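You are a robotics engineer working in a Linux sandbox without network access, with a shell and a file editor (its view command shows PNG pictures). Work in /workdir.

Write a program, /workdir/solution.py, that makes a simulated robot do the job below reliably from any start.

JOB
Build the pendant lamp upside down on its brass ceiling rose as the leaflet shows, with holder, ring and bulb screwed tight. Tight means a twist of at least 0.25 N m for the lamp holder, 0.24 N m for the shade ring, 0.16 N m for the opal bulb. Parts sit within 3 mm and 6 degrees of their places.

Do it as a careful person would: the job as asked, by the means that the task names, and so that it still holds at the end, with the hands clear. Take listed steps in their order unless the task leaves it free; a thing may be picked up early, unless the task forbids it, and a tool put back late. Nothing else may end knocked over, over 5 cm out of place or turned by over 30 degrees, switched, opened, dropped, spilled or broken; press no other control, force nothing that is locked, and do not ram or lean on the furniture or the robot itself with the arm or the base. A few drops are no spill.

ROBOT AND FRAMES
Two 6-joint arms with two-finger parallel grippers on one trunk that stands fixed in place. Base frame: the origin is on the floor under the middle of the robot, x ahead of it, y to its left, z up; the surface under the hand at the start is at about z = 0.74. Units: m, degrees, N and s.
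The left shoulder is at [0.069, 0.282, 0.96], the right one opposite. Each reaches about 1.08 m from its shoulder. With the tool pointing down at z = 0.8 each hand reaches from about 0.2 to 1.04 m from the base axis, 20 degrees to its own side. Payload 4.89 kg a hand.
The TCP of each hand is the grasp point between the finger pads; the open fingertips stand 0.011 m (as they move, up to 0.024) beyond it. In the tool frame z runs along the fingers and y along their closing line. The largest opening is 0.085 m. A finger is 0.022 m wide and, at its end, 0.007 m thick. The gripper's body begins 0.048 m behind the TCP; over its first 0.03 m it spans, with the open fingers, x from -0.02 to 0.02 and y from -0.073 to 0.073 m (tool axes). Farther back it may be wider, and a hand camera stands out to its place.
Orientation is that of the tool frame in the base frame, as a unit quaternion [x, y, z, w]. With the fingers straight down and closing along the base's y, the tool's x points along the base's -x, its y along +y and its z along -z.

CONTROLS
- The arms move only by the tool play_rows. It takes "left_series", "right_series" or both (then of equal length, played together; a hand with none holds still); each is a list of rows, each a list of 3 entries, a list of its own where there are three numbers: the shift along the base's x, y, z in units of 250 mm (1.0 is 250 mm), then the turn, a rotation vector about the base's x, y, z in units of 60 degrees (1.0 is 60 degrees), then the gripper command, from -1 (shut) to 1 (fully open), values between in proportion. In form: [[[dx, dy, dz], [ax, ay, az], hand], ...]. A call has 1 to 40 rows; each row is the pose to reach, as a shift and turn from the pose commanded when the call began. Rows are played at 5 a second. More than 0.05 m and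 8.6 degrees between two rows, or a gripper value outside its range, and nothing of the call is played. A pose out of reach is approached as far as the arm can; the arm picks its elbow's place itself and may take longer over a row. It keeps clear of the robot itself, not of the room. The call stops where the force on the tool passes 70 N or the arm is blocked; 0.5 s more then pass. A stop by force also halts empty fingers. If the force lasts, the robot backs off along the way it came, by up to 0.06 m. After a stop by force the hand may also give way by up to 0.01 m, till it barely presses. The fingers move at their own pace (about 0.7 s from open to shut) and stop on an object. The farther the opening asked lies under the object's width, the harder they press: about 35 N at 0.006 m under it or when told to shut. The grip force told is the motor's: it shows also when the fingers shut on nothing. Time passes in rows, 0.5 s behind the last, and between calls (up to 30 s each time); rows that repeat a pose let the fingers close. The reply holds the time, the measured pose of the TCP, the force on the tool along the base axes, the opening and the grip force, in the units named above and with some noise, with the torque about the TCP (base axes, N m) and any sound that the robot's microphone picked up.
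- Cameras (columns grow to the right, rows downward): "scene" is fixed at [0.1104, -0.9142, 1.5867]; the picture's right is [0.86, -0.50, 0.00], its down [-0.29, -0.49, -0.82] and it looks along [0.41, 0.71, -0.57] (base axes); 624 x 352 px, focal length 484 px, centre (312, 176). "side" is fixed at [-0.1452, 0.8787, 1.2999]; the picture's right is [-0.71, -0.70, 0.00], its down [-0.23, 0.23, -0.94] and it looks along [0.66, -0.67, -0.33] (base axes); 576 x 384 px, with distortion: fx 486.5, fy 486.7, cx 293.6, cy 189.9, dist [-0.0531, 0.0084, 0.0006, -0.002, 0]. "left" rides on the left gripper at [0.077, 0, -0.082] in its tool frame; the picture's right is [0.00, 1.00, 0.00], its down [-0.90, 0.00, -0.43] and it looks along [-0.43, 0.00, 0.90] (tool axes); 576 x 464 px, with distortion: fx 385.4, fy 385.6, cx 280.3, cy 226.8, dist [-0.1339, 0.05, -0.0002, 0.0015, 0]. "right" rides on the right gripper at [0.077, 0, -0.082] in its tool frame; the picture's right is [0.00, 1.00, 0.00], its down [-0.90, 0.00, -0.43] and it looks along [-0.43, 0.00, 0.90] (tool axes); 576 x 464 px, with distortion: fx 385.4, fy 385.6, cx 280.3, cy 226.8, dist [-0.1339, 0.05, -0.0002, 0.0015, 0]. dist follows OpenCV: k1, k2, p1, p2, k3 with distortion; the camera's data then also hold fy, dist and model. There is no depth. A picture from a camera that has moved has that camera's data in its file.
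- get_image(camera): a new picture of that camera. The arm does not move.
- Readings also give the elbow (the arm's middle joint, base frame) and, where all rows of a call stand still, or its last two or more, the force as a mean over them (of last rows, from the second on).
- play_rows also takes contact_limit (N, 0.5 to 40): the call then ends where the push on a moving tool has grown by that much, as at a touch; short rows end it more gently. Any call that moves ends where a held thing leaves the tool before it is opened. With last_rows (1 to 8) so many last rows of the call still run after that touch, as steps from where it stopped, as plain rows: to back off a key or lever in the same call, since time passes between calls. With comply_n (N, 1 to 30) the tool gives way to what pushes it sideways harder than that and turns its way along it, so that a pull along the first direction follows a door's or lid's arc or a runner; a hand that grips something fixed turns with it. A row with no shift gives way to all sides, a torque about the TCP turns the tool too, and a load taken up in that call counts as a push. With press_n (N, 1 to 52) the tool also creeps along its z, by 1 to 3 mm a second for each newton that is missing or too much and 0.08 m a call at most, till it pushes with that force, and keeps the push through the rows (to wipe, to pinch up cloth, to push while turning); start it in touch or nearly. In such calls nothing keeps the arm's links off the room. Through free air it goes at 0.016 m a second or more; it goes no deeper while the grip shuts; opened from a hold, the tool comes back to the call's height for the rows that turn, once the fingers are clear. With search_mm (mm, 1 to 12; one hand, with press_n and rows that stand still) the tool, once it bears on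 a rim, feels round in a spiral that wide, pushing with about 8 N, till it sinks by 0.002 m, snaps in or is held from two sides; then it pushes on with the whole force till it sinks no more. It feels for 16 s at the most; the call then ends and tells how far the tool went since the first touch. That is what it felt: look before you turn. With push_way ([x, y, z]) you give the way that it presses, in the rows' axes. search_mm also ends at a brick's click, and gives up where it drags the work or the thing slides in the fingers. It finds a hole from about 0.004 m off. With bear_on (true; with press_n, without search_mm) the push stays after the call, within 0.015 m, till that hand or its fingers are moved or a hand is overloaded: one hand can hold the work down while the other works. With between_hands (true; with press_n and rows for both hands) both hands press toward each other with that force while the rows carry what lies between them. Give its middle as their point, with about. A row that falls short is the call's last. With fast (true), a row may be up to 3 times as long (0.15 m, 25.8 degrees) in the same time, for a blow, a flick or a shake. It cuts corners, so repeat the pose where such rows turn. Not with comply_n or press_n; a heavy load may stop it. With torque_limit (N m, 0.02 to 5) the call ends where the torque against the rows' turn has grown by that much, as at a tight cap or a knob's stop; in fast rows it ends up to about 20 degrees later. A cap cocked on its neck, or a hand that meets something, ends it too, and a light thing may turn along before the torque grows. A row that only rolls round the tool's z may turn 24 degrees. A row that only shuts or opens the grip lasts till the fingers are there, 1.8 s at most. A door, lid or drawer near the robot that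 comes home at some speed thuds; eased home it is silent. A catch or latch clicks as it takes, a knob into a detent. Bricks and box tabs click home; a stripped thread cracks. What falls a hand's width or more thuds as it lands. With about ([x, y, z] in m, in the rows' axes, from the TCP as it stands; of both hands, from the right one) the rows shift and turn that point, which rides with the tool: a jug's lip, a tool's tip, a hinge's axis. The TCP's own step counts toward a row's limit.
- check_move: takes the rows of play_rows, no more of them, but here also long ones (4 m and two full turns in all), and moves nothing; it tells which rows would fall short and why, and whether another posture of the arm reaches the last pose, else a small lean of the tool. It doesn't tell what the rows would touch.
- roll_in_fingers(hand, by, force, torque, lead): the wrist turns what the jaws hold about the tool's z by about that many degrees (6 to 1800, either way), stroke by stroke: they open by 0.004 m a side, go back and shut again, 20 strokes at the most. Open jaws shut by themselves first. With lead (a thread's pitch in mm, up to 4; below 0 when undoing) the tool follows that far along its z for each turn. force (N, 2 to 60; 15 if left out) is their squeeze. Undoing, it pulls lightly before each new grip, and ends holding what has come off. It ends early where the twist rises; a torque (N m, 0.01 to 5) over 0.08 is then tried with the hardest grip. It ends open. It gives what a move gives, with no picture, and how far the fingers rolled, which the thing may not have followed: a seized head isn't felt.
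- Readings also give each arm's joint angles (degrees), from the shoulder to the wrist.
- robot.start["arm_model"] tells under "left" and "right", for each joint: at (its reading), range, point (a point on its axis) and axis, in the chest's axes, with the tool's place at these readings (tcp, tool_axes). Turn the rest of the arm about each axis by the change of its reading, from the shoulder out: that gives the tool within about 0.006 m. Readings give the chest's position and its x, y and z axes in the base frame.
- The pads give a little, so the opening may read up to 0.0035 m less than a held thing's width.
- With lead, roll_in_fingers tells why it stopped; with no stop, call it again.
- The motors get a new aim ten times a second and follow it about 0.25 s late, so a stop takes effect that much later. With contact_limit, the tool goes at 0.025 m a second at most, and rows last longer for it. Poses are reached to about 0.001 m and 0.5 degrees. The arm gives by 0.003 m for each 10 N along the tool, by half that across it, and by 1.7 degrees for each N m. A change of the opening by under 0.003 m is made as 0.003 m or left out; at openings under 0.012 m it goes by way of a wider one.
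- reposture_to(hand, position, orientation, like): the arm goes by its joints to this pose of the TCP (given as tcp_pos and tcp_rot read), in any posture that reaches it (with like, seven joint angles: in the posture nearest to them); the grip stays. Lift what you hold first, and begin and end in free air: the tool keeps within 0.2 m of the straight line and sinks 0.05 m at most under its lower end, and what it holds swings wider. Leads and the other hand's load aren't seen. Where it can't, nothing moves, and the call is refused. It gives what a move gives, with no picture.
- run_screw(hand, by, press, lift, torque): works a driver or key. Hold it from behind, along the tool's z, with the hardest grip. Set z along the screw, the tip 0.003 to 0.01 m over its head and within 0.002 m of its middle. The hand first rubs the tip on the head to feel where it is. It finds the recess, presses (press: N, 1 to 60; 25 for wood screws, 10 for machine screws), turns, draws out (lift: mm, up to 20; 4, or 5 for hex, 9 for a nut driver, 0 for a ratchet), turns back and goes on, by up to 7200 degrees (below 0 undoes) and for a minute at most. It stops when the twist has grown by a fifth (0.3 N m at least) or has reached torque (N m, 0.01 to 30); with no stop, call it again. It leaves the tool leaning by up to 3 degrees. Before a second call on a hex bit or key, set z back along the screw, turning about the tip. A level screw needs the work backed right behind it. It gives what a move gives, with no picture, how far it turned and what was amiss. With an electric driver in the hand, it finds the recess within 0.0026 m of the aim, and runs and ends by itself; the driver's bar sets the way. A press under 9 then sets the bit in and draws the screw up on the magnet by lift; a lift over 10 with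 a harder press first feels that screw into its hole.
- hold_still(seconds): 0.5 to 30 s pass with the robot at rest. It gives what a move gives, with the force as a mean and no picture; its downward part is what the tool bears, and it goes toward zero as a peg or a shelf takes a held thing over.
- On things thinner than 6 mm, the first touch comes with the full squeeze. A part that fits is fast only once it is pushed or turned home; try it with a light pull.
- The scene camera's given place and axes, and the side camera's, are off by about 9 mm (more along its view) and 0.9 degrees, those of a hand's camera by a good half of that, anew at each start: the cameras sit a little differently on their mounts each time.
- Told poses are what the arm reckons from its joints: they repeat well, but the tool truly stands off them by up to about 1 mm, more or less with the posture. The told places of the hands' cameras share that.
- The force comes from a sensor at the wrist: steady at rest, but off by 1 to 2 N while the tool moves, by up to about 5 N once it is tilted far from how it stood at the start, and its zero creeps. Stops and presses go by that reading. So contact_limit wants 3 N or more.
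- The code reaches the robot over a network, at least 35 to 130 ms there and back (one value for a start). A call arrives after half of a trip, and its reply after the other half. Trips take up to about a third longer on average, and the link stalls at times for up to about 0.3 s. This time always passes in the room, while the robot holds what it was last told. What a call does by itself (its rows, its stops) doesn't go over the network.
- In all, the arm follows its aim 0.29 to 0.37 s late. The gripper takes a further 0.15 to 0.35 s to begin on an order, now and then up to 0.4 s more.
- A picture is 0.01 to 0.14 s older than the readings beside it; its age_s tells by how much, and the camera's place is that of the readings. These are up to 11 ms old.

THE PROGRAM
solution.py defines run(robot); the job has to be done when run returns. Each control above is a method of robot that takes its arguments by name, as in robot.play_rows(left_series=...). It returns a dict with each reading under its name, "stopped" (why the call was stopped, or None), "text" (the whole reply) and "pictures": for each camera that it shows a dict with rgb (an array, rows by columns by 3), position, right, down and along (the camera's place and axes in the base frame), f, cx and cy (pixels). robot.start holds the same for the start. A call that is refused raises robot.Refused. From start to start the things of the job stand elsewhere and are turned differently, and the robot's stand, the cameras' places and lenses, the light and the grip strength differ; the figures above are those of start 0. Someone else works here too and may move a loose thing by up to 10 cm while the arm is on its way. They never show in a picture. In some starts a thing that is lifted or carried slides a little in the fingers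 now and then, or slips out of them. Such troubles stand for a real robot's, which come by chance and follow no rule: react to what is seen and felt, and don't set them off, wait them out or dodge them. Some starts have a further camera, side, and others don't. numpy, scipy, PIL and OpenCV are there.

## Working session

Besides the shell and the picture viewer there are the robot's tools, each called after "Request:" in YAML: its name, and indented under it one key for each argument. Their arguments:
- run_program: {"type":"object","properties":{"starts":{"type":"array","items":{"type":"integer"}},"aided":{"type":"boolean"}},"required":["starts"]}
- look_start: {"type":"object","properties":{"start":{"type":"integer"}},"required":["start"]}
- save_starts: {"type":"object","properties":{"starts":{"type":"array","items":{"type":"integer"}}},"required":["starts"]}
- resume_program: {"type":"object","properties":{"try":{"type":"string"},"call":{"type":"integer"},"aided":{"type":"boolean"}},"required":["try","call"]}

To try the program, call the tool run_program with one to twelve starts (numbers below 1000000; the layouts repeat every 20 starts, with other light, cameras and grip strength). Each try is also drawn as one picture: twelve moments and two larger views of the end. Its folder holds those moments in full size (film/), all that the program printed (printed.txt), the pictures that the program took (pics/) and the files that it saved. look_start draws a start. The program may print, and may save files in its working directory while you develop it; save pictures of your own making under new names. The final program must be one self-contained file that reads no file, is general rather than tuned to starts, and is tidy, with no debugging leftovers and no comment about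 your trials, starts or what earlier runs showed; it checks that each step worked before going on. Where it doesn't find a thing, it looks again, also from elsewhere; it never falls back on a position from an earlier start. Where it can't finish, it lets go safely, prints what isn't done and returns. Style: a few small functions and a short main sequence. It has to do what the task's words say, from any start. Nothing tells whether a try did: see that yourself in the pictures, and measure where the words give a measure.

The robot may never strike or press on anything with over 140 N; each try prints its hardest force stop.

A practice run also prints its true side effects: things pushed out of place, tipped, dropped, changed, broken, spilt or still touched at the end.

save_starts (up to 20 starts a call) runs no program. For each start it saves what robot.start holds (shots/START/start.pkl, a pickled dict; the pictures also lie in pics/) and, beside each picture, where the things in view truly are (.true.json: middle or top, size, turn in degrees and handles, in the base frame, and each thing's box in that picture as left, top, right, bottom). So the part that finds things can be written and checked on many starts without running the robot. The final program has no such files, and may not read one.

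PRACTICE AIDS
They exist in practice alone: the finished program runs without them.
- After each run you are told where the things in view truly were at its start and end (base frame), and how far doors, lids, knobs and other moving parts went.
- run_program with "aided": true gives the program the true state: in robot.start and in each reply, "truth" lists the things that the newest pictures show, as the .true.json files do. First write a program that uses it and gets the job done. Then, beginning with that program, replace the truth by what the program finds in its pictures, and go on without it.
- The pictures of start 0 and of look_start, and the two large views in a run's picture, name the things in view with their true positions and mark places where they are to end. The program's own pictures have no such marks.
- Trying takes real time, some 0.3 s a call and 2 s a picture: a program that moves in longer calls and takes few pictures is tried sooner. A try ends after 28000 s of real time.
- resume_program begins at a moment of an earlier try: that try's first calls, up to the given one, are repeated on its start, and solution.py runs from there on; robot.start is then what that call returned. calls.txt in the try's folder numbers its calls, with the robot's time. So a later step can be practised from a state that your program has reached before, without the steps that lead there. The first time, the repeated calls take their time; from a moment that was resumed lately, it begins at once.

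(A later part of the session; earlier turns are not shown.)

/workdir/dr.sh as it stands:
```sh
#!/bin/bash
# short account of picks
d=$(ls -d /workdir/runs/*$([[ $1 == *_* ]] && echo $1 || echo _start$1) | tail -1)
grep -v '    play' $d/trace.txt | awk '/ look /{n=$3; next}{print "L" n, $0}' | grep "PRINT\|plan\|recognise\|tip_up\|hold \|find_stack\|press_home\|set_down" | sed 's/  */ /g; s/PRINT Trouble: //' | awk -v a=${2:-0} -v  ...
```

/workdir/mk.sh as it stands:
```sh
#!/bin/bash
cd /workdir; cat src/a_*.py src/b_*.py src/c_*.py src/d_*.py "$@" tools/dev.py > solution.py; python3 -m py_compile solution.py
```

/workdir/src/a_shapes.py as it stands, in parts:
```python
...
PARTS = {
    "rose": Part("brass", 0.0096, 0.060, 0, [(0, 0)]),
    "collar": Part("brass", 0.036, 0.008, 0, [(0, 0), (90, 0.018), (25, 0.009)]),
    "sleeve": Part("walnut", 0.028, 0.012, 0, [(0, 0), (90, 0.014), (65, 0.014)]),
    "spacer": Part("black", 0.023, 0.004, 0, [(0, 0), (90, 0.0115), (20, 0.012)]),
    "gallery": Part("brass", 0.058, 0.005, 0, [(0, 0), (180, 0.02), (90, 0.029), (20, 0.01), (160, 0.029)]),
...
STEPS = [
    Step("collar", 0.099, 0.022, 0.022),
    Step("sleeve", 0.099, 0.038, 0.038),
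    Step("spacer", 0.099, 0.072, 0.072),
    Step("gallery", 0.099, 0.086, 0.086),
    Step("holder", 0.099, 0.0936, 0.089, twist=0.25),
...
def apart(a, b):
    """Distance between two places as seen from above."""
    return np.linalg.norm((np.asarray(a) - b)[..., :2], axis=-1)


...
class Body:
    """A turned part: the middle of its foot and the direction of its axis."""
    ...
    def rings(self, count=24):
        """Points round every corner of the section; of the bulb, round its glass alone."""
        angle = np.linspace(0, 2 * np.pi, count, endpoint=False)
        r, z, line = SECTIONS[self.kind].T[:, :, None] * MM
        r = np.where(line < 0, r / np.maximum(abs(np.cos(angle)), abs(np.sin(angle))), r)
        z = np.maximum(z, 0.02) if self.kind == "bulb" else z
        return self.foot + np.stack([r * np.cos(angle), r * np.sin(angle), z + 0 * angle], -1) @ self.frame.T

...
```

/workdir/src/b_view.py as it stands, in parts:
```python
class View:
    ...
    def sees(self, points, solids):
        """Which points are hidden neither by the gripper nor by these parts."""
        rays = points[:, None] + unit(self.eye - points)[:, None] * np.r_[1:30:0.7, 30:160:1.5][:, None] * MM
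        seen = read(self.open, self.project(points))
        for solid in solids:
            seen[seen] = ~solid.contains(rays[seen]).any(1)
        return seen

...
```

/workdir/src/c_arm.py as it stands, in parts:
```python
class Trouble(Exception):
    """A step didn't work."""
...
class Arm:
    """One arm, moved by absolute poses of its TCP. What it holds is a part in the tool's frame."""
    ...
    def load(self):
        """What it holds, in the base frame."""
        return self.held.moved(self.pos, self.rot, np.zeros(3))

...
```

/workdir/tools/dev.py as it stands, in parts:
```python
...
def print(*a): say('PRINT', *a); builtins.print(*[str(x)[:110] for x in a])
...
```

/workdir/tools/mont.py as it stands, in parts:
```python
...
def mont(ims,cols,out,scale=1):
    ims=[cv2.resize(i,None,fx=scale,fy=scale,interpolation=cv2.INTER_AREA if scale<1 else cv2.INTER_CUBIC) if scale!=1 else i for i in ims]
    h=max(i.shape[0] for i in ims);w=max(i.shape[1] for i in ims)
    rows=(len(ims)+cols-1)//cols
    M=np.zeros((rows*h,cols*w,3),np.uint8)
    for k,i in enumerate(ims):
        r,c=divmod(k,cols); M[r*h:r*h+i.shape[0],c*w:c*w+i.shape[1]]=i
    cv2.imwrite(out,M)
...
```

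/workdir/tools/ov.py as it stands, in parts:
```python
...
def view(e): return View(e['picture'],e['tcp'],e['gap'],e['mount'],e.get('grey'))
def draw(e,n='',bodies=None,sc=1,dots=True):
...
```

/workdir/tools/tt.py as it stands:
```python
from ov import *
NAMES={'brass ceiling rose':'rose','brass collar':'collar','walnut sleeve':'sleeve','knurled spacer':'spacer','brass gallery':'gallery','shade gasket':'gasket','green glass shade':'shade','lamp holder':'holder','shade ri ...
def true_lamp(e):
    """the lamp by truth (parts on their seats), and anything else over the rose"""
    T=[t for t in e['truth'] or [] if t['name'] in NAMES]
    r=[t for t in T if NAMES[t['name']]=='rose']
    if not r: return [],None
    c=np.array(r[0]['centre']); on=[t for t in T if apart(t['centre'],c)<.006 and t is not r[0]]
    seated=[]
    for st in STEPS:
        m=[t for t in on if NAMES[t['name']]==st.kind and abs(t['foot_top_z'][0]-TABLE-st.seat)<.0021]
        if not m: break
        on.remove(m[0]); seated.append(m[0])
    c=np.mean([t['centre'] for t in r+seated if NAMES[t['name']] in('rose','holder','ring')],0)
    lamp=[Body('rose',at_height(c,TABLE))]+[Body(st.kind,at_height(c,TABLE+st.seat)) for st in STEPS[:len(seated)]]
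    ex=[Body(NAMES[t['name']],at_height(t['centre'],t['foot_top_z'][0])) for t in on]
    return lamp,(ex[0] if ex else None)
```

View /workdir/runs/027_start56/film.png

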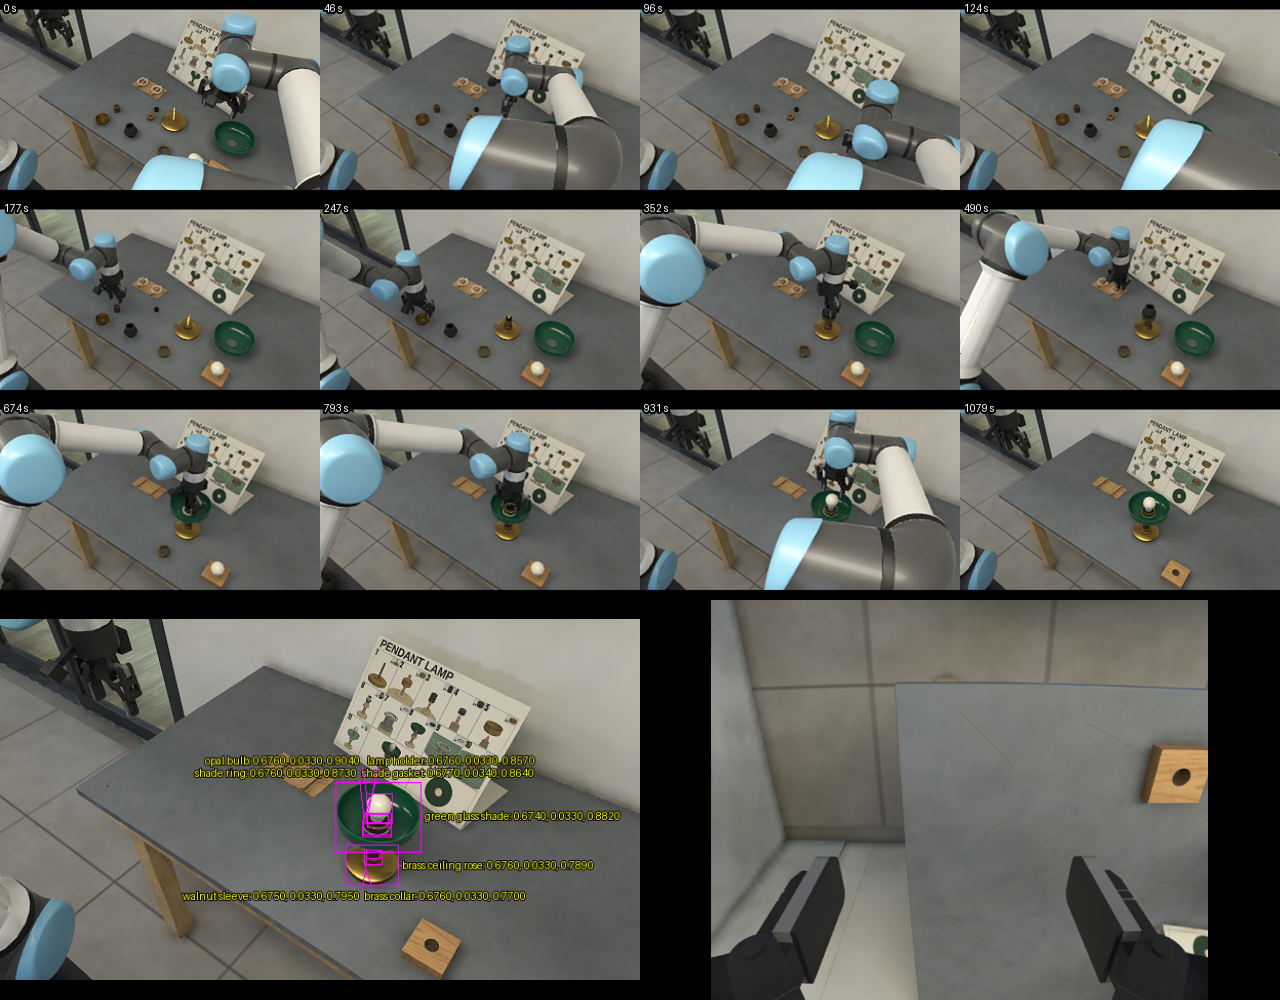

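```bash
cd /workdir && for f in runs/01[2-9]*/trace.txt runs/02*/trace.txt; do awk -v r=${f:5:11} '/>> pick/{k=$4; ph="pick"} />> insert/{ph="insert"} />> screw/{ph="screw"} /play/{last=$0} /PRINT/&&/left the tool|slipped/{match(last,/\[[^]]*\]/); print r,k,ph,substr(last,RSTART,RLENGTH)}' $f; done 2>/dev/null
```

```text
016_start20 sleeve pick [784.2 295.6 829.1]
017_start22 spacer insert [711.7 204.9 921.2]
017_start23 spacer insert [606.5 228.4 920.9]
017_start23 shade pick [ 787.8 -319.8  842.5]
018_start25 rose pick [526.6 -73.1 894.9]
019_start25 collar insert [667.2  34.5 890.9]
019_start28 shade pick [ 711.9 -270.7  853.8]
020_start30 gasket insert [719.8 198.  977.9]
020_start32 shade insert [ 768.6 -221.2  969.3]
020_start32 gasket insert [830.2 230.3 978.3]
020_start39 bulb insert [ 647.7 -404.8  918.1]
021_start32 gasket insert [817.8  89.1 977.9]
021_start40 gasket insert [810.6 199.8 978. ]
021_start41 spacer pick [963.4 189.  817.8]
021_start43 gallery insert [911.9  29.3 918.7]
021_start46 gasket insert [890.4 302.4 932.1]
021_start46 gasket pick [879.9 305.8 838.9]
022_start46 sleeve pick [871.  394.8 835.4]
025_start46 gallery insert [715.2 204.7 899.7]
027_start56 gasket insert [814.  396.1 945. ]
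027_start57 collar pick [679.  135.5 830.6]
027_start57 gallery insert [804.8 257.9 884.7]
027_start65 spacer insert [558.6 327.7 886.9]
028_start54   [769.5 -26.  919.9]
```

```bash
cd /workdir && cat > tools/x_drop.py <<'E'


# practice only: lets chosen parts fall once while they are carried, to exercise the recovery
_plain_play = Arm.play; _todo = {}; _rng = [None]; _cur = [None]
_plain_insert = insert
def insert(bench, arm, stack, step):
    _cur[0] = STEPS.index(step) if step in STEPS else -1
    try: return _plain_insert(bench, arm, stack, step)
    finally: _cur[0] = None
def _dropping_play(self, steps, **o):
    if _rng[0] is None:
        _rng[0] = np.random.default_rng(int(abs(self.robot.start['left_tcp_pos'][0])*1e5))
    if self.held is not None and _cur[0] in DROP and apart(steps[-1][0], 0) > 0.06:
        lo, hi = DROP.pop(_cur[0]); k = self.held.kind; real = self.robot; first = int(_rng[0].uniform(lo, hi) * len(steps)); key = f'{self.side}_series'
        class Spy:
            @staticmethod
            def play_rows(**a):
                for row in a[key][first:]: row[2] = min(1.0, (PARTS[k].width + 0.012) / 0.0425 - 1)
                return real.play_rows(**a)
        self.robot = Spy
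        try: _plain_play(self, steps[:first + 5], **o)
        finally: self.robot = real
        raise Trouble('test drop ' + k)
    return _plain_play(self, steps, **o)
Arm.play = _dropping_play
DROP = {-1: (0, .2), 5: (0, .1), 6: (0, .1), 7: (0, .8), 8: (0, .8), 9: (0, .15)}
E
./mk.sh tools/x_drop.py
```

```text
(no output)
```

Request:
run_program:
  starts: [60,61,62,63,64,66]
  aided: true

```text
start 60: the program ran to its end; ended at 1559 s after 846 calls; force stops 0; side effects: none; picture: runs/033_start60/film.png
truly, at the start (base frame, m): brass ceiling rose middle [0.707, -0.062, 0.789], turned -17.0 degrees; brass collar middle [0.547, 0.011, 0.748], turned 63.0 degrees; walnut sleeve middle [0.785, 0.295, 0.757], turned -116.0 degrees; knurled spacer middle [0.641, 0.339, 0.747], turned -71.0 degrees; brass gallery middle [0.633, 0.101, 0.75], turned -91.0 degrees; shade gasket middle [0.793, 0.187, 0.757], turned -110.0 degrees; shade gasket middle [0.761, 0.101, 0.757], turned -110.0 degrees; green glass shade middle [0.734, -0.273, 0.764], turned -11.0 degrees; lamp holder middle [0.59, 0.266, 0.768], turned 88.0 degrees; shade ring middle [0.532, 0.115, 0.747], turned -116.0 degrees; opal bulb middle [0.535, -0.22, 0.761], turned -105.0 degrees; bulb holder middle [0.565, -0.31, 0.752], turned -90.0 degrees; gasket holder middle [0.777, 0.144, 0.747], turned -110.0 degrees; pendant leaflet middle [1.002, -0.141, 0.873], turned -94.0 degrees
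truly, at the end (base frame, m): brass ceiling rose middle [0.696, -0.048, 0.789], turned -47.0 degrees; brass collar middle [0.696, -0.048, 0.77], turned 3.0 degrees; walnut sleeve middle [0.696, -0.048, 0.795], turned -141.0 degrees; knurled spacer middle [0.696, -0.047, 0.819], turned -118.0 degrees; brass gallery middle [0.696, -0.048, 0.836], turned -136.0 degrees; shade gasket middle [0.696, -0.048, 0.864], turned -152.0 degrees; shade gasket middle [0.696, -0.047, 0.856], turned 124.0 degrees; green glass shade middle [0.696, -0.046, 0.882], turned -29.0 degrees; lamp holder middle [0.696, -0.048, 0.857], turned 9.0 degrees; shade ring middle [0.696, -0.048, 0.873], turned -177.0 degrees; opal bulb middle [0.696, -0.048, 0.904], turned 46.0 degrees; bulb holder middle [0.564, -0.31, 0.752], turned -90.0 degrees
Trouble: test drop bulb.
Trouble: test drop gasket.
Trouble: test drop shade.
Trouble: test drop gasket.
Trouble: test drop ring.
Trouble: test drop bulb.
The lamp is built.

start 61: the program ran to its end; ended at 1783 s after 1085 calls; force stops 0; side effects: none; picture: runs/033_start61/film.png
truly, at the start (base frame, m): brass ceiling rose middle [0.748, 0.065, 0.789], turned 67.0 degrees; brass collar middle [0.709, 0.181, 0.748], turned 116.0 degrees; walnut sleeve middle [0.577, 0.1, 0.757], turned -1.0 degrees; knurled spacer middle [0.967, 0.188, 0.747], turned 82.0 degrees; brass gallery middle [0.875, 0.101, 0.75], turned 177.0 degrees; shade gasket middle [0.832, 0.311, 0.757], turned -79.0 degrees; shade gasket middle [0.85, 0.221, 0.757], turned -79.0 degrees; green glass shade middle [0.863, -0.184, 0.764], turned -56.0 degrees; lamp holder middle [0.706, 0.28, 0.768], turned -166.0 degrees; shade ring middle [0.608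, -0.118, 0.747], turned -9.0 degrees; opal bulb middle [0.677, -0.164, 0.761], turned 158.0 degrees; bulb holder middle [0.665, -0.26, 0.752], turned -90.0 degrees; gasket holder middle [0.841, 0.266, 0.747], turned -79.0 degrees
truly, at the end (base frame, m): brass ceiling rose middle [0.751, 0.07, 0.789], turned 41.0 degrees; brass collar middle [0.751, 0.07, 0.77], turned 120.0 degrees; walnut sleeve middle [0.751, 0.071, 0.795], turned -13.0 degrees; knurled spacer middle [0.751, 0.071, 0.819], turned 23.0 degrees; brass gallery middle [0.751, 0.071, 0.836], turned 143.0 degrees; shade gasket middle [0.752, 0.071, 0.864], turned -161.0 degrees; shade gasket middle [0.752, 0.069, 0.856], turned -165.0 degrees; green glass shade middle [0.751, 0.071, 0.882], turned -83.0 degrees; lamp holder middle [0.751, 0.07, 0.857], turned 127.0 degrees; shade ring middle [0.751, 0.071, 0.873], turned -108.0 degrees; opal bulb middle [0.751, 0.07, 0.904], turned 133.0 degrees; bulb holder middle [0.665, -0.257, 0.752], turned -90.0 degrees
Trouble: test drop bulb.
Trouble: test drop gasket.
Trouble: test drop shade.
Trouble: test drop gasket.
Trouble: test drop ring.
Trouble: the ring isn't where it seems to be.
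Trouble: test drop bulb.
The lamp is built.

start 62: the program ran to its end; ended at 1215 s after 649 calls; force stops 0; side effects: none; picture: runs/033_start62/film.png
truly, at the start (base frame, m): brass ceiling rose middle [0.674, -0.085, 0.789], turned 144.0 degrees; brass collar middle [0.61, 0.134, 0.748], turned -145.0 degrees; walnut sleeve middle [0.76, 0.264, 0.757], turned -13.0 degrees; knurled spacer middle [0.711, 0.205, 0.747], turned 9.0 degrees; brass gallery middle [0.769, 0.402, 0.75], turned -70.0 degrees; shade gasket middle [0.883, 0.228, 0.757], turned -88.0 degrees; shade gasket middle [0.887, 0.136, 0.757], turned -88.0 degrees; green glass shade middle [0.834, -0.35, 0.764], turned 135.0 degrees; lamp holder middle [0.767, 0.07, 0.768], turned 41.0 degrees; shade ring middle [0.865, 0.019, 0.747], turned -170.0 degrees; opal bulb middle [0.835, -0.104, 0.761], turned -4.0 degrees; bulb holder middle [0.665, -0.26, 0.752], turned -90.0 degrees
truly, at the end (base frame, m): brass ceiling rose middle [0.674, -0.09, 0.789], turned 123.0 degrees; brass collar middle [0.674, -0.089, 0.77], turned -161.0 degrees; walnut sleeve middle [0.674, -0.09, 0.795], turned -83.0 degrees; knurled spacer middle [0.674, -0.09, 0.819], turned -31.0 degrees; brass gallery middle [0.674, -0.09, 0.836], turned -136.0 degrees; shade gasket middle [0.674, -0.09, 0.864], turned -36.0 degrees; shade gasket middle [0.675, -0.091, 0.856], turned -29.0 degrees; green glass shade middle [0.673, -0.09, 0.882], turned 146.0 degrees; lamp holder middle [0.674, -0.09, 0.857], turned 4.0 degrees; shade ring middle [0.718, -0.023, 0.753], turned 114.0 degrees; opal bulb middle [0.665, -0.26, 0.781], turned 116.0 degrees; bulb holder middle [0.665, -0.26,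 0.752], turned -90.0 degrees
Trouble: test drop bulb.
Trouble: test drop gasket.
Trouble: test drop shade.
Trouble: test drop gasket.
Trouble: test drop ring.
Trouble: the left hand met something on its way down.
Trouble: the left hand met something on its way down.
Trouble: the left hand met something on its way down.
Trouble: the left hand met something on its way down.
Not fitted: ring, bulb.

start 63: the program ran to its end; ended at 1440 s after 804 calls; force stops 0; side effects: lamp bulb broken; picture: runs/033_start63/film.png
truly, at the start (base frame, m): brass ceiling rose middle [0.744, 0.062, 0.789], turned -100.0 degrees; brass collar middle [0.868, 0.211, 0.748], turned 37.0 degrees; walnut sleeve middle [0.754, 0.272, 0.757], turned 164.0 degrees; knurled spacer middle [0.607, 0.228, 0.747], turned 69.0 degrees; brass gallery middle [0.919, 0.026, 0.75], turned -158.0 degrees; shade gasket middle [0.911, 0.392, 0.757], turned -105.0 degrees; shade gasket middle [0.887, 0.303, 0.757], turned -105.0 degrees; green glass shade middle [0.808, -0.246, 0.764], turned 176.0 degrees; lamp holder middle [0.672, 0.387, 0.768], turned -110.0 degrees; shade ring middle [0.607, 0.002, 0.747], turned -55.0 degrees; opal bulb middle [0.679, -0.275, 0.761], turned 1.0 degrees; bulb holder middle [0.665, -0.16, 0.752], turned -90.0 degrees
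truly, at the end (base frame, m): brass ceiling rose middle [0.747, 0.062, 0.789], turned -107.0 degrees; brass collar middle [0.746, 0.063, 0.77], turned -10.0 degrees; walnut sleeve middle [0.747, 0.062, 0.795], turned 146.0 degrees; knurled spacer middle [0.746, 0.062, 0.819], turned 50.0 degrees; brass gallery middle [0.747, 0.063, 0.836], turned -151.0 degrees; shade gasket middle [0.797, 0.079, 0.753], turned -71.0 degrees; shade gasket middle [0.746, 0.062, 0.856], turned -174.0 degrees; green glass shade middle [0.748, 0.062, 0.882], turned 175.0 degrees; lamp holder middle [0.747, 0.062, 0.857], turned -157.0 degrees; shade ring middle [0.607, 0.002, 0.747], turned -55.0 degrees; opal bulb middle [11.294, -2.638, -60.007], turned 16.0 degrees
Trouble: test drop bulb.
Trouble: the bulb is nowhere to be seen.
Trouble: the bulb is nowhere to be seen.
Trouble: the bulb is nowhere to be seen.
Trouble: the bulb is nowhere to be seen.
Trouble: the fingers didn't get hold of the gallery.
Trouble: test drop gasket.
Trouble: test drop shade.
Trouble: test drop gasket.
Trouble: the left hand met something on its way down.
Trouble: the left hand met something on its way down.
Trouble: the left hand met something on its way down.
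Trouble: the left hand met something on its way down.
Not fitted: gasket, ring, bulb.

start 64: the program ran to its end; ended at 1518 s after 907 calls; force stops 0; side effects: lamp bulb broken; picture: runs/033_start64/film.png
truly, at the start (base frame, m): brass ceiling rose middle [0.8, 0.097, 0.789], turned 76.0 degrees; brass collar middle [0.916, -0.001, 0.748], turned -107.0 degrees; walnut sleeve middle [0.97, 0.313, 0.757], turned 48.0 degrees; knurled spacer middle [0.636, 0.323, 0.747], turned -32.0 degrees; brass gallery middle [0.683, 0.237, 0.75], turned 3.0 degrees; shade gasket middle [0.888, 0.347, 0.757], turned -96.0 degrees; shade gasket middle [0.879, 0.256, 0.757], turned -96.0 degrees; green glass shade middle [0.809, -0.168, 0.764], turned 87.0 degrees; lamp holder middle [0.59, 0.193, 0.768], turned -175.0 degrees; shade ring middle [0.923, 0.159, 0.747], turned 62.0 degrees; opal bulb middle [0.642, 0.026, 0.76], turned 68.0 degrees; bulb holder middle [0.665, -0.21, 0.752], turned -90.0 degrees; gasket holder middle [0.883, 0.301, 0.747], turned -96.0 degrees
truly, at the end (base frame, m): brass ceiling rose middle [0.807, 0.119, 0.789], turned 64.0 degrees; brass collar middle [0.807, 0.12, 0.77], turned -154.0 degrees; walnut sleeve middle [0.807, 0.119, 0.795], turned 36.0 degrees; knurled spacer middle [0.807, 0.119, 0.819], turned -53.0 degrees; brass gallery middle [0.807, 0.12, 0.836], turned -20.0 degrees; shade gasket middle [0.807, 0.119, 0.864], turned 164.0 degrees; shade gasket middle [0.806, 0.119, 0.856], turned -18.0 degrees; green glass shade middle [0.807, 0.118, 0.882], turned 82.0 degrees; lamp holder middle [0.807, 0.119, 0.857], turned 172.0 degrees; shade ring middle [0.923, 0.159, 0.747], turned 62.0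 degrees; opal bulb middle [11.306, -2.694, -59.987], turned -175.0 degrees
Trouble: test drop bulb.
Trouble: the bulb is nowhere to be seen.
Trouble: the bulb is nowhere to be seen.
Trouble: the bulb is nowhere to be seen.
Trouble: the bulb is nowhere to be seen.
Trouble: test drop gasket.
Trouble: test drop shade.
Trouble: test drop gasket.
Trouble: the left hand met something on its way down.
Trouble: the ring is nowhere to be seen.
Trouble: the ring is nowhere to be seen.
Trouble: the ring is nowhere to be seen.
Trouble: the ring is nowhere to be seen.
Not fitted: ring, bulb.

start 66: the program ran to its end; ended at 1032 s after 613 calls; force stops 0; side effects: none; picture: runs/033_start66/film.png
truly, at the start (base frame, m): brass ceiling rose middle [0.629, 0.155, 0.789], turned 27.0 degrees; brass collar middle [0.748, 0.434, 0.748], turned -142.0 degrees; walnut sleeve middle [0.895, 0.422, 0.757], turned -107.0 degrees; knurled spacer middle [0.66, 0.324, 0.747], turned -87.0 degrees; brass gallery middle [0.771, 0.247, 0.75], turned 165.0 degrees; shade gasket middle [0.878, 0.282, 0.757], turned -89.0 degrees; shade gasket middle [0.88, 0.19, 0.757], turned -89.0 degrees; green glass shade middle [0.803, 0.033, 0.764], turned 93.0 degrees; lamp holder middle [0.783, 0.354, 0.768], turned -103.0 degrees; shade ring middle [0.904, -0.161, 0.747], turned 23.0 degrees; opal bulb middle [0.644, -0.048, 0.761], turned 174.0 degrees; bulb holder middle [0.665, -0.21, 0.752], turned -90.0 degrees
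truly, at the end (base frame, m): brass ceiling rose middle [0.629, 0.156, 0.789], turned 10.0 degrees; brass collar middle [0.628, 0.156, 0.77], turned -144.0 degrees; walnut sleeve middle [0.628, 0.156, 0.795], turned -149.0 degrees; knurled spacer middle [0.629, 0.156, 0.819], turned -165.0 degrees; brass gallery middle [0.628, 0.156, 0.836], turned 122.0 degrees; shade gasket middle [0.878, 0.282, 0.757], turned -89.0 degrees; shade gasket middle [0.863, 0.126, 0.745], turned 174.0 degrees; green glass shade middle [0.803, 0.033, 0.764], turned 93.0 degrees; lamp holder middle [0.629, 0.156, 0.857], turned -136.0 degrees; shade ring middle [0.904, -0.161, 0.747], turned 23.0 degrees; opal bulb middle [1.056, -0.249, 0.761], turned -93.0 degrees
Trouble: test drop bulb.
Trouble: the bulb is nowhere to be seen.
Trouble: the bulb is out of reach.
Trouble: the bulb is nowhere to be seen.
Trouble: the bulb is out of reach.
Trouble: test drop gasket.
Trouble: the left arm stopped in row 3 (left hand): the held thing left the tool; the commanded pose is now th
Trouble: the fingers met something on their way to the gasket.
Trouble: the fingers met something on their way to the gasket.
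Trouble: the fingers met something on their way to the gasket.
Not fitted: gasket, shade, gasket, ring, bulb.
```

```bash
cd /workdir && grep site runs/033_start64/trace.txt | cut -c1-100; ./dr.sh 033_start64 | grep -B2 -A1 "way down" | cut -c1-130; ./dr.sh 033_start66 | sed -n '/test drop gasket/,$p' | cut -c1-130;  grep -B1 "fingers met" runs/033_start66/trace.txt | grep play | cut -c1-110; ./dr.sh 033_start61 | sed -n '/test drop ring/,/hold <ring/p' | cut -c1-130; for s in 62 63; do ./dr.sh 033_start$s | grep -B1 -m1 "way down" | cut -c1-130; done
```

```text
85   site [0.7747 0.0754 0.74  ] <rose [800.8  96.8   0. ] s0.88> [<shade [ 809.3 -167.8    0. ] s0.
L166 1179 hold <gasket [808.5 119.7 159.3] ax [0. 0.01 1. ] s0.91> 2
L167 1191 plan <ring [924.1 159. 0. ] s0.93> left cost 10.4 [-105. -26. 0.] [ 0.8 -105.41]
L167 1202 the left hand met something on its way down.
L187 1283 the ring is nowhere to be seen.
L126 836 test drop gasket.
L132 867 plan <gasket [872. 132.5 -0.9] ax [-0.03 -0.12 0.99] s0.92> left cost 4.2 [30. -5. 5.] [ 0.78 43.85]
L133 882 recognise <gasket [869.6 131.2 2.7] ax [-0.01 -0.12 0.99] s0.95> 0.91
L133 891 the left arm stopped in row 3 (left hand): the held thing left the tool; the commanded pose is now the measured one.
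L139 923 plan <gasket [863.6 126.3 1. ] ax [-0.02 -0.11 0.99] s0.90> left cost 3.4 [60. -6. 2.] [ 0.78 73.61]
L140 937 recognise <gasket [863.5 127.1 1. ] ax [ 0. -0.11 0.99] s0.89> 0.91
L140 942 the fingers met something on their way to the gasket.
L143 960 plan <gasket [863.5 127.1 1. ] ax [ 0. -0.11 0.99] s0.89> left cost 4.3 [-135. 5. -5.] [ 0.78 -121.07]
L144 973 recognise <gasket [862.7 126. 1. ] ax [ 0.03 -0.11 0.99] s0.77> 0.83
L144 979 the fingers met something on their way to the gasket.
L147 1000 plan <gasket [862.7 126. 1. ] ax [ 0.03 -0.11 0.99] s0.77> left cost 6.4 [60. -5. 5.] [ 0.79 73.54]
L148 1018 recognise <gasket [863.6 127.1 1. ] ax [ 0.03 -0.11 0.99] s0.94> 0.92
L148 1024 the fingers met something on their way to the gasket.
L148 1032 PRINT Not fitted: gasket, shade, gasket, ring, bulb.
942     play 564 conta=4 l [884.2 112.9 765.5] tilt 6.3 F [-0.5  0.1  0. ] T -0.02 gap 19.2 0.0 w 73.3 stop 7 
979     play 583 conta=4 l [880.3 106.6 765.9] tilt 6.2 F [-0.6 -0.2  0.7] T -0.01 gap 19.2 0.2 w -120.7 stop 
1024     play 606 conta=4 l [885.1 112.9 765.9] tilt 6.5 F [-0.8 -0.4  0.4] T -0.03 gap 19.2 0.1 w 73.1 stop 8
L80 877 test drop ring.
L89 922 plan <ring [735.8 62.4 133. ] ax [-0.38 -0.19 0.91] s0.78> right cost 2.4 [ 14. -24. 5.] [ 0.63 -11.33]
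L90 926 recognise None None
L96 953 plan <ring [735.3 56.5 124.4] ax [0.13 0.37 0.92] s0.70> left cost 5.4 [75. 23. 2.] [ 0.67 84.63]
L97 966 recognise None None
L103 988 plan <ring [736.6 59. 128.3] ax [-0.31 -0.02 0.95] s0.72> left cost 2.6 [ 16. -18. -4.] [ 0.6 34.63]
L104 997 recognise <ring [747.9 63.2 127.8] ax [-0.41 0.06 0.91] s0.56> 0.58
L104 997 plan <ring [747.9 63.2 127.8] ax [-0.41 0.06 0.91] s0.56> left cost 2.7 [ 1. -24. -4.] [ 0.58 18.17]
L105 1002 recognise None None
L111 1025 plan <ring [735.6 56.3 123.6] ax [0.14 0.37 0.92] s0.69> left cost 5.8 [60. 17. -4.] [ 0.67 72.11]
L112 1037 recognise None None
L118 1059 the ring isn't where it seems to be.
L121 1076 plan <ring [735.2 56.3 124.8] ax [0.13 0.38 0.91] s0.72> left cost 5.3 [75. 24. 2.] [ 0.66 84.26]
L122 1084 recognise None None
L128 1108 plan <ring [735.4 56.2 124.4] ax [0.12 0.39 0.91] s0.71> left cost 5.4 [75. 24. 1.] [ 0.66 84.32]
L129 1123 recognise None None
L135 1145 plan <ring [735.3 56.4 124.8] ax [0.12 0.38 0.92] s0.70> left cost 5.3 [75. 24. 1.] [ 0.66 84.5 ]
L136 1158 recognise None None
L146 1200 plan <ring [737.9 62.4 136.8] ax [-0.57 -0.23 0.79] s0.87> left cost 3.7 [ 22. -30. 0.] [ 0.59 43.15]
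L147 1204 recognise <ring [738.1 61.9 136.8] ax [-0.57 -0.23 0.79] s0.83> 0.84
L148 1221 hold <ring [749. 64.5 180.3] ax [-0.05 0.02 1. ] s0.87> 11
L90 1047 plan <ring [717.5 -26.3 2.3] ax [0.12 0.22 0.97] s0.93> left cost 17.1 [-120. -40. 1.] [ 0.69 -112.93]
L90 1061 the left hand met something on its way down.
L162 1176 plan <gasket [795.5 76. 10.2] ax [0.38 0.14 0.91] s0.77> left cost 91.1 [-58. -1. -24.] [ 0.78 -52. ]
L162 1184 the left hand met something on its way down.
```

```bash
cd /workdir && cat > /tmp/q.py <<'E'
import sys; sys.path.insert(0,'tools')
from tt import *
A,B,C=load('033_start66'),load('033_start64'),load('033_start61')
for i in (133,140,144): print([(t['centre'],t['tilt']) for t in A[i]['truth'] if NAMES.get(t['name'])=='gasket'])
r=Body('ring',[.923,.159,.74]); lamp=true_lamp(B[166])[0]
best=sorted(range(168,188),key=lambda i:-view(B[i]).sees(r.rings()[2],lamp).mean())[:2]
print([(i,view(B[i]).sees(r.rings()[2],lamp).mean()) for i in best])
mont([draw(A[133],133,sc=.75),draw(A[140],140,sc=.75),draw(B[best[0]],best[0],sc=.75),draw(B[best[1]],best[1],sc=.75),draw(C[90],90,sc=.75),draw(C[97],97,sc=.75)],3,'/workdir/tmp/a.png')
E
python3 /tmp/q.py; grep -B8 -m1 "left the tool; the commanded pose is now the measured one\.$" runs/033_start66/trace.txt | cut -c1-100; grep -B3 -m1 "way down" runs/033_start64/trace.txt | cut -c1-110; grep "follow True" runs/033_start64/trace.txt | awk 'NR%5==0{printf "%s:%s,%s ",$1,$5,$6}'
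```

```text
[([0.878, 0.282, 0.757], 0), ([0.871, 0.132, 0.745], 174)]
[([0.878, 0.282, 0.757], 0), ([0.863, 0.126, 0.745], 174)]
[([0.878, 0.282, 0.757], 0), ([0.863, 0.126, 0.745], 174)]
[(171, np.float64(0.375)), (179, np.float64(0.2916666666666667))]
883     play 532  l [881.  107.9 782.5] tilt 6.9 F [-0.6  0.3  0. ] T -0.02 gap 19.2 0.1 w 44.0  
884     play 533  l [881.  108.  782.5] tilt 6.9 F [-0.7  0.4  0. ] T -0.02 gap 19.2 0.1 w 44.0  
885     play 534  l [881.  108.  782.5] tilt 6.9 F [-0.7  0.1  0. ] T -0.03 gap 19.2 0.1 w 44.0  
886     play 535  l [881.  108.  782.5] tilt 6.9 F [-0.7  0.3 -0.3] T -0.02 gap 19.2 0.1 w 44.0  
888     play 536 conta=4 l [881.3 108.  766. ] tilt 6.9 F [-0.9  0.1  0.4] T -0.01 gap 19.2 0.0 w 44
889     play 537  l [881.2 108.  766.2] tilt 6.9 F [-0.8  0.3  0.3] T 0.0 gap 10.0 24.9 w 44.0  
890     play 538  l [881.3 108.  766.2] tilt 6.9 F [-0.6  0.1  0.6] T -0.01 gap 10.0 24.6 w 44.0  
891     play 539  l [880.9 108.1 790.5] tilt 6.8 F [-0.5  0.1 -0.8] T -0.02 gap 0.0 19.2 w 44.0 stop
891 PRINT Trouble: the left arm stopped in row 3 (left hand): the held thing left the tool; the comm
1196     play 695  l [897.2 175.7 951.4] tilt 25.7 F [ 0.4 -0.1 -0.7] T 0.01 gap 68.4 0.0 w -0.8  
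1199     play 696  l [897.9 175.9 950.9] tilt 26.0 F [ 0.5 -0.2 -1.3] T 0.01 gap 68.4 0.0 w -106.3  
1202     play 697 conta=8 l [908.4 173.8 901.9] tilt 26.0 F [2.1 1.8 0.5] T -0.06 gap 69.5 0.6 w -106.3 stop 2
1202 PRINT Trouble: the left hand met something on its way down.
603:[804.9,117.8 670:[805.1,118. 818:[807.3,119.4 902:[807.2,119.1 1007:[807.2,118.9 1119:[807.5,118.9 
```

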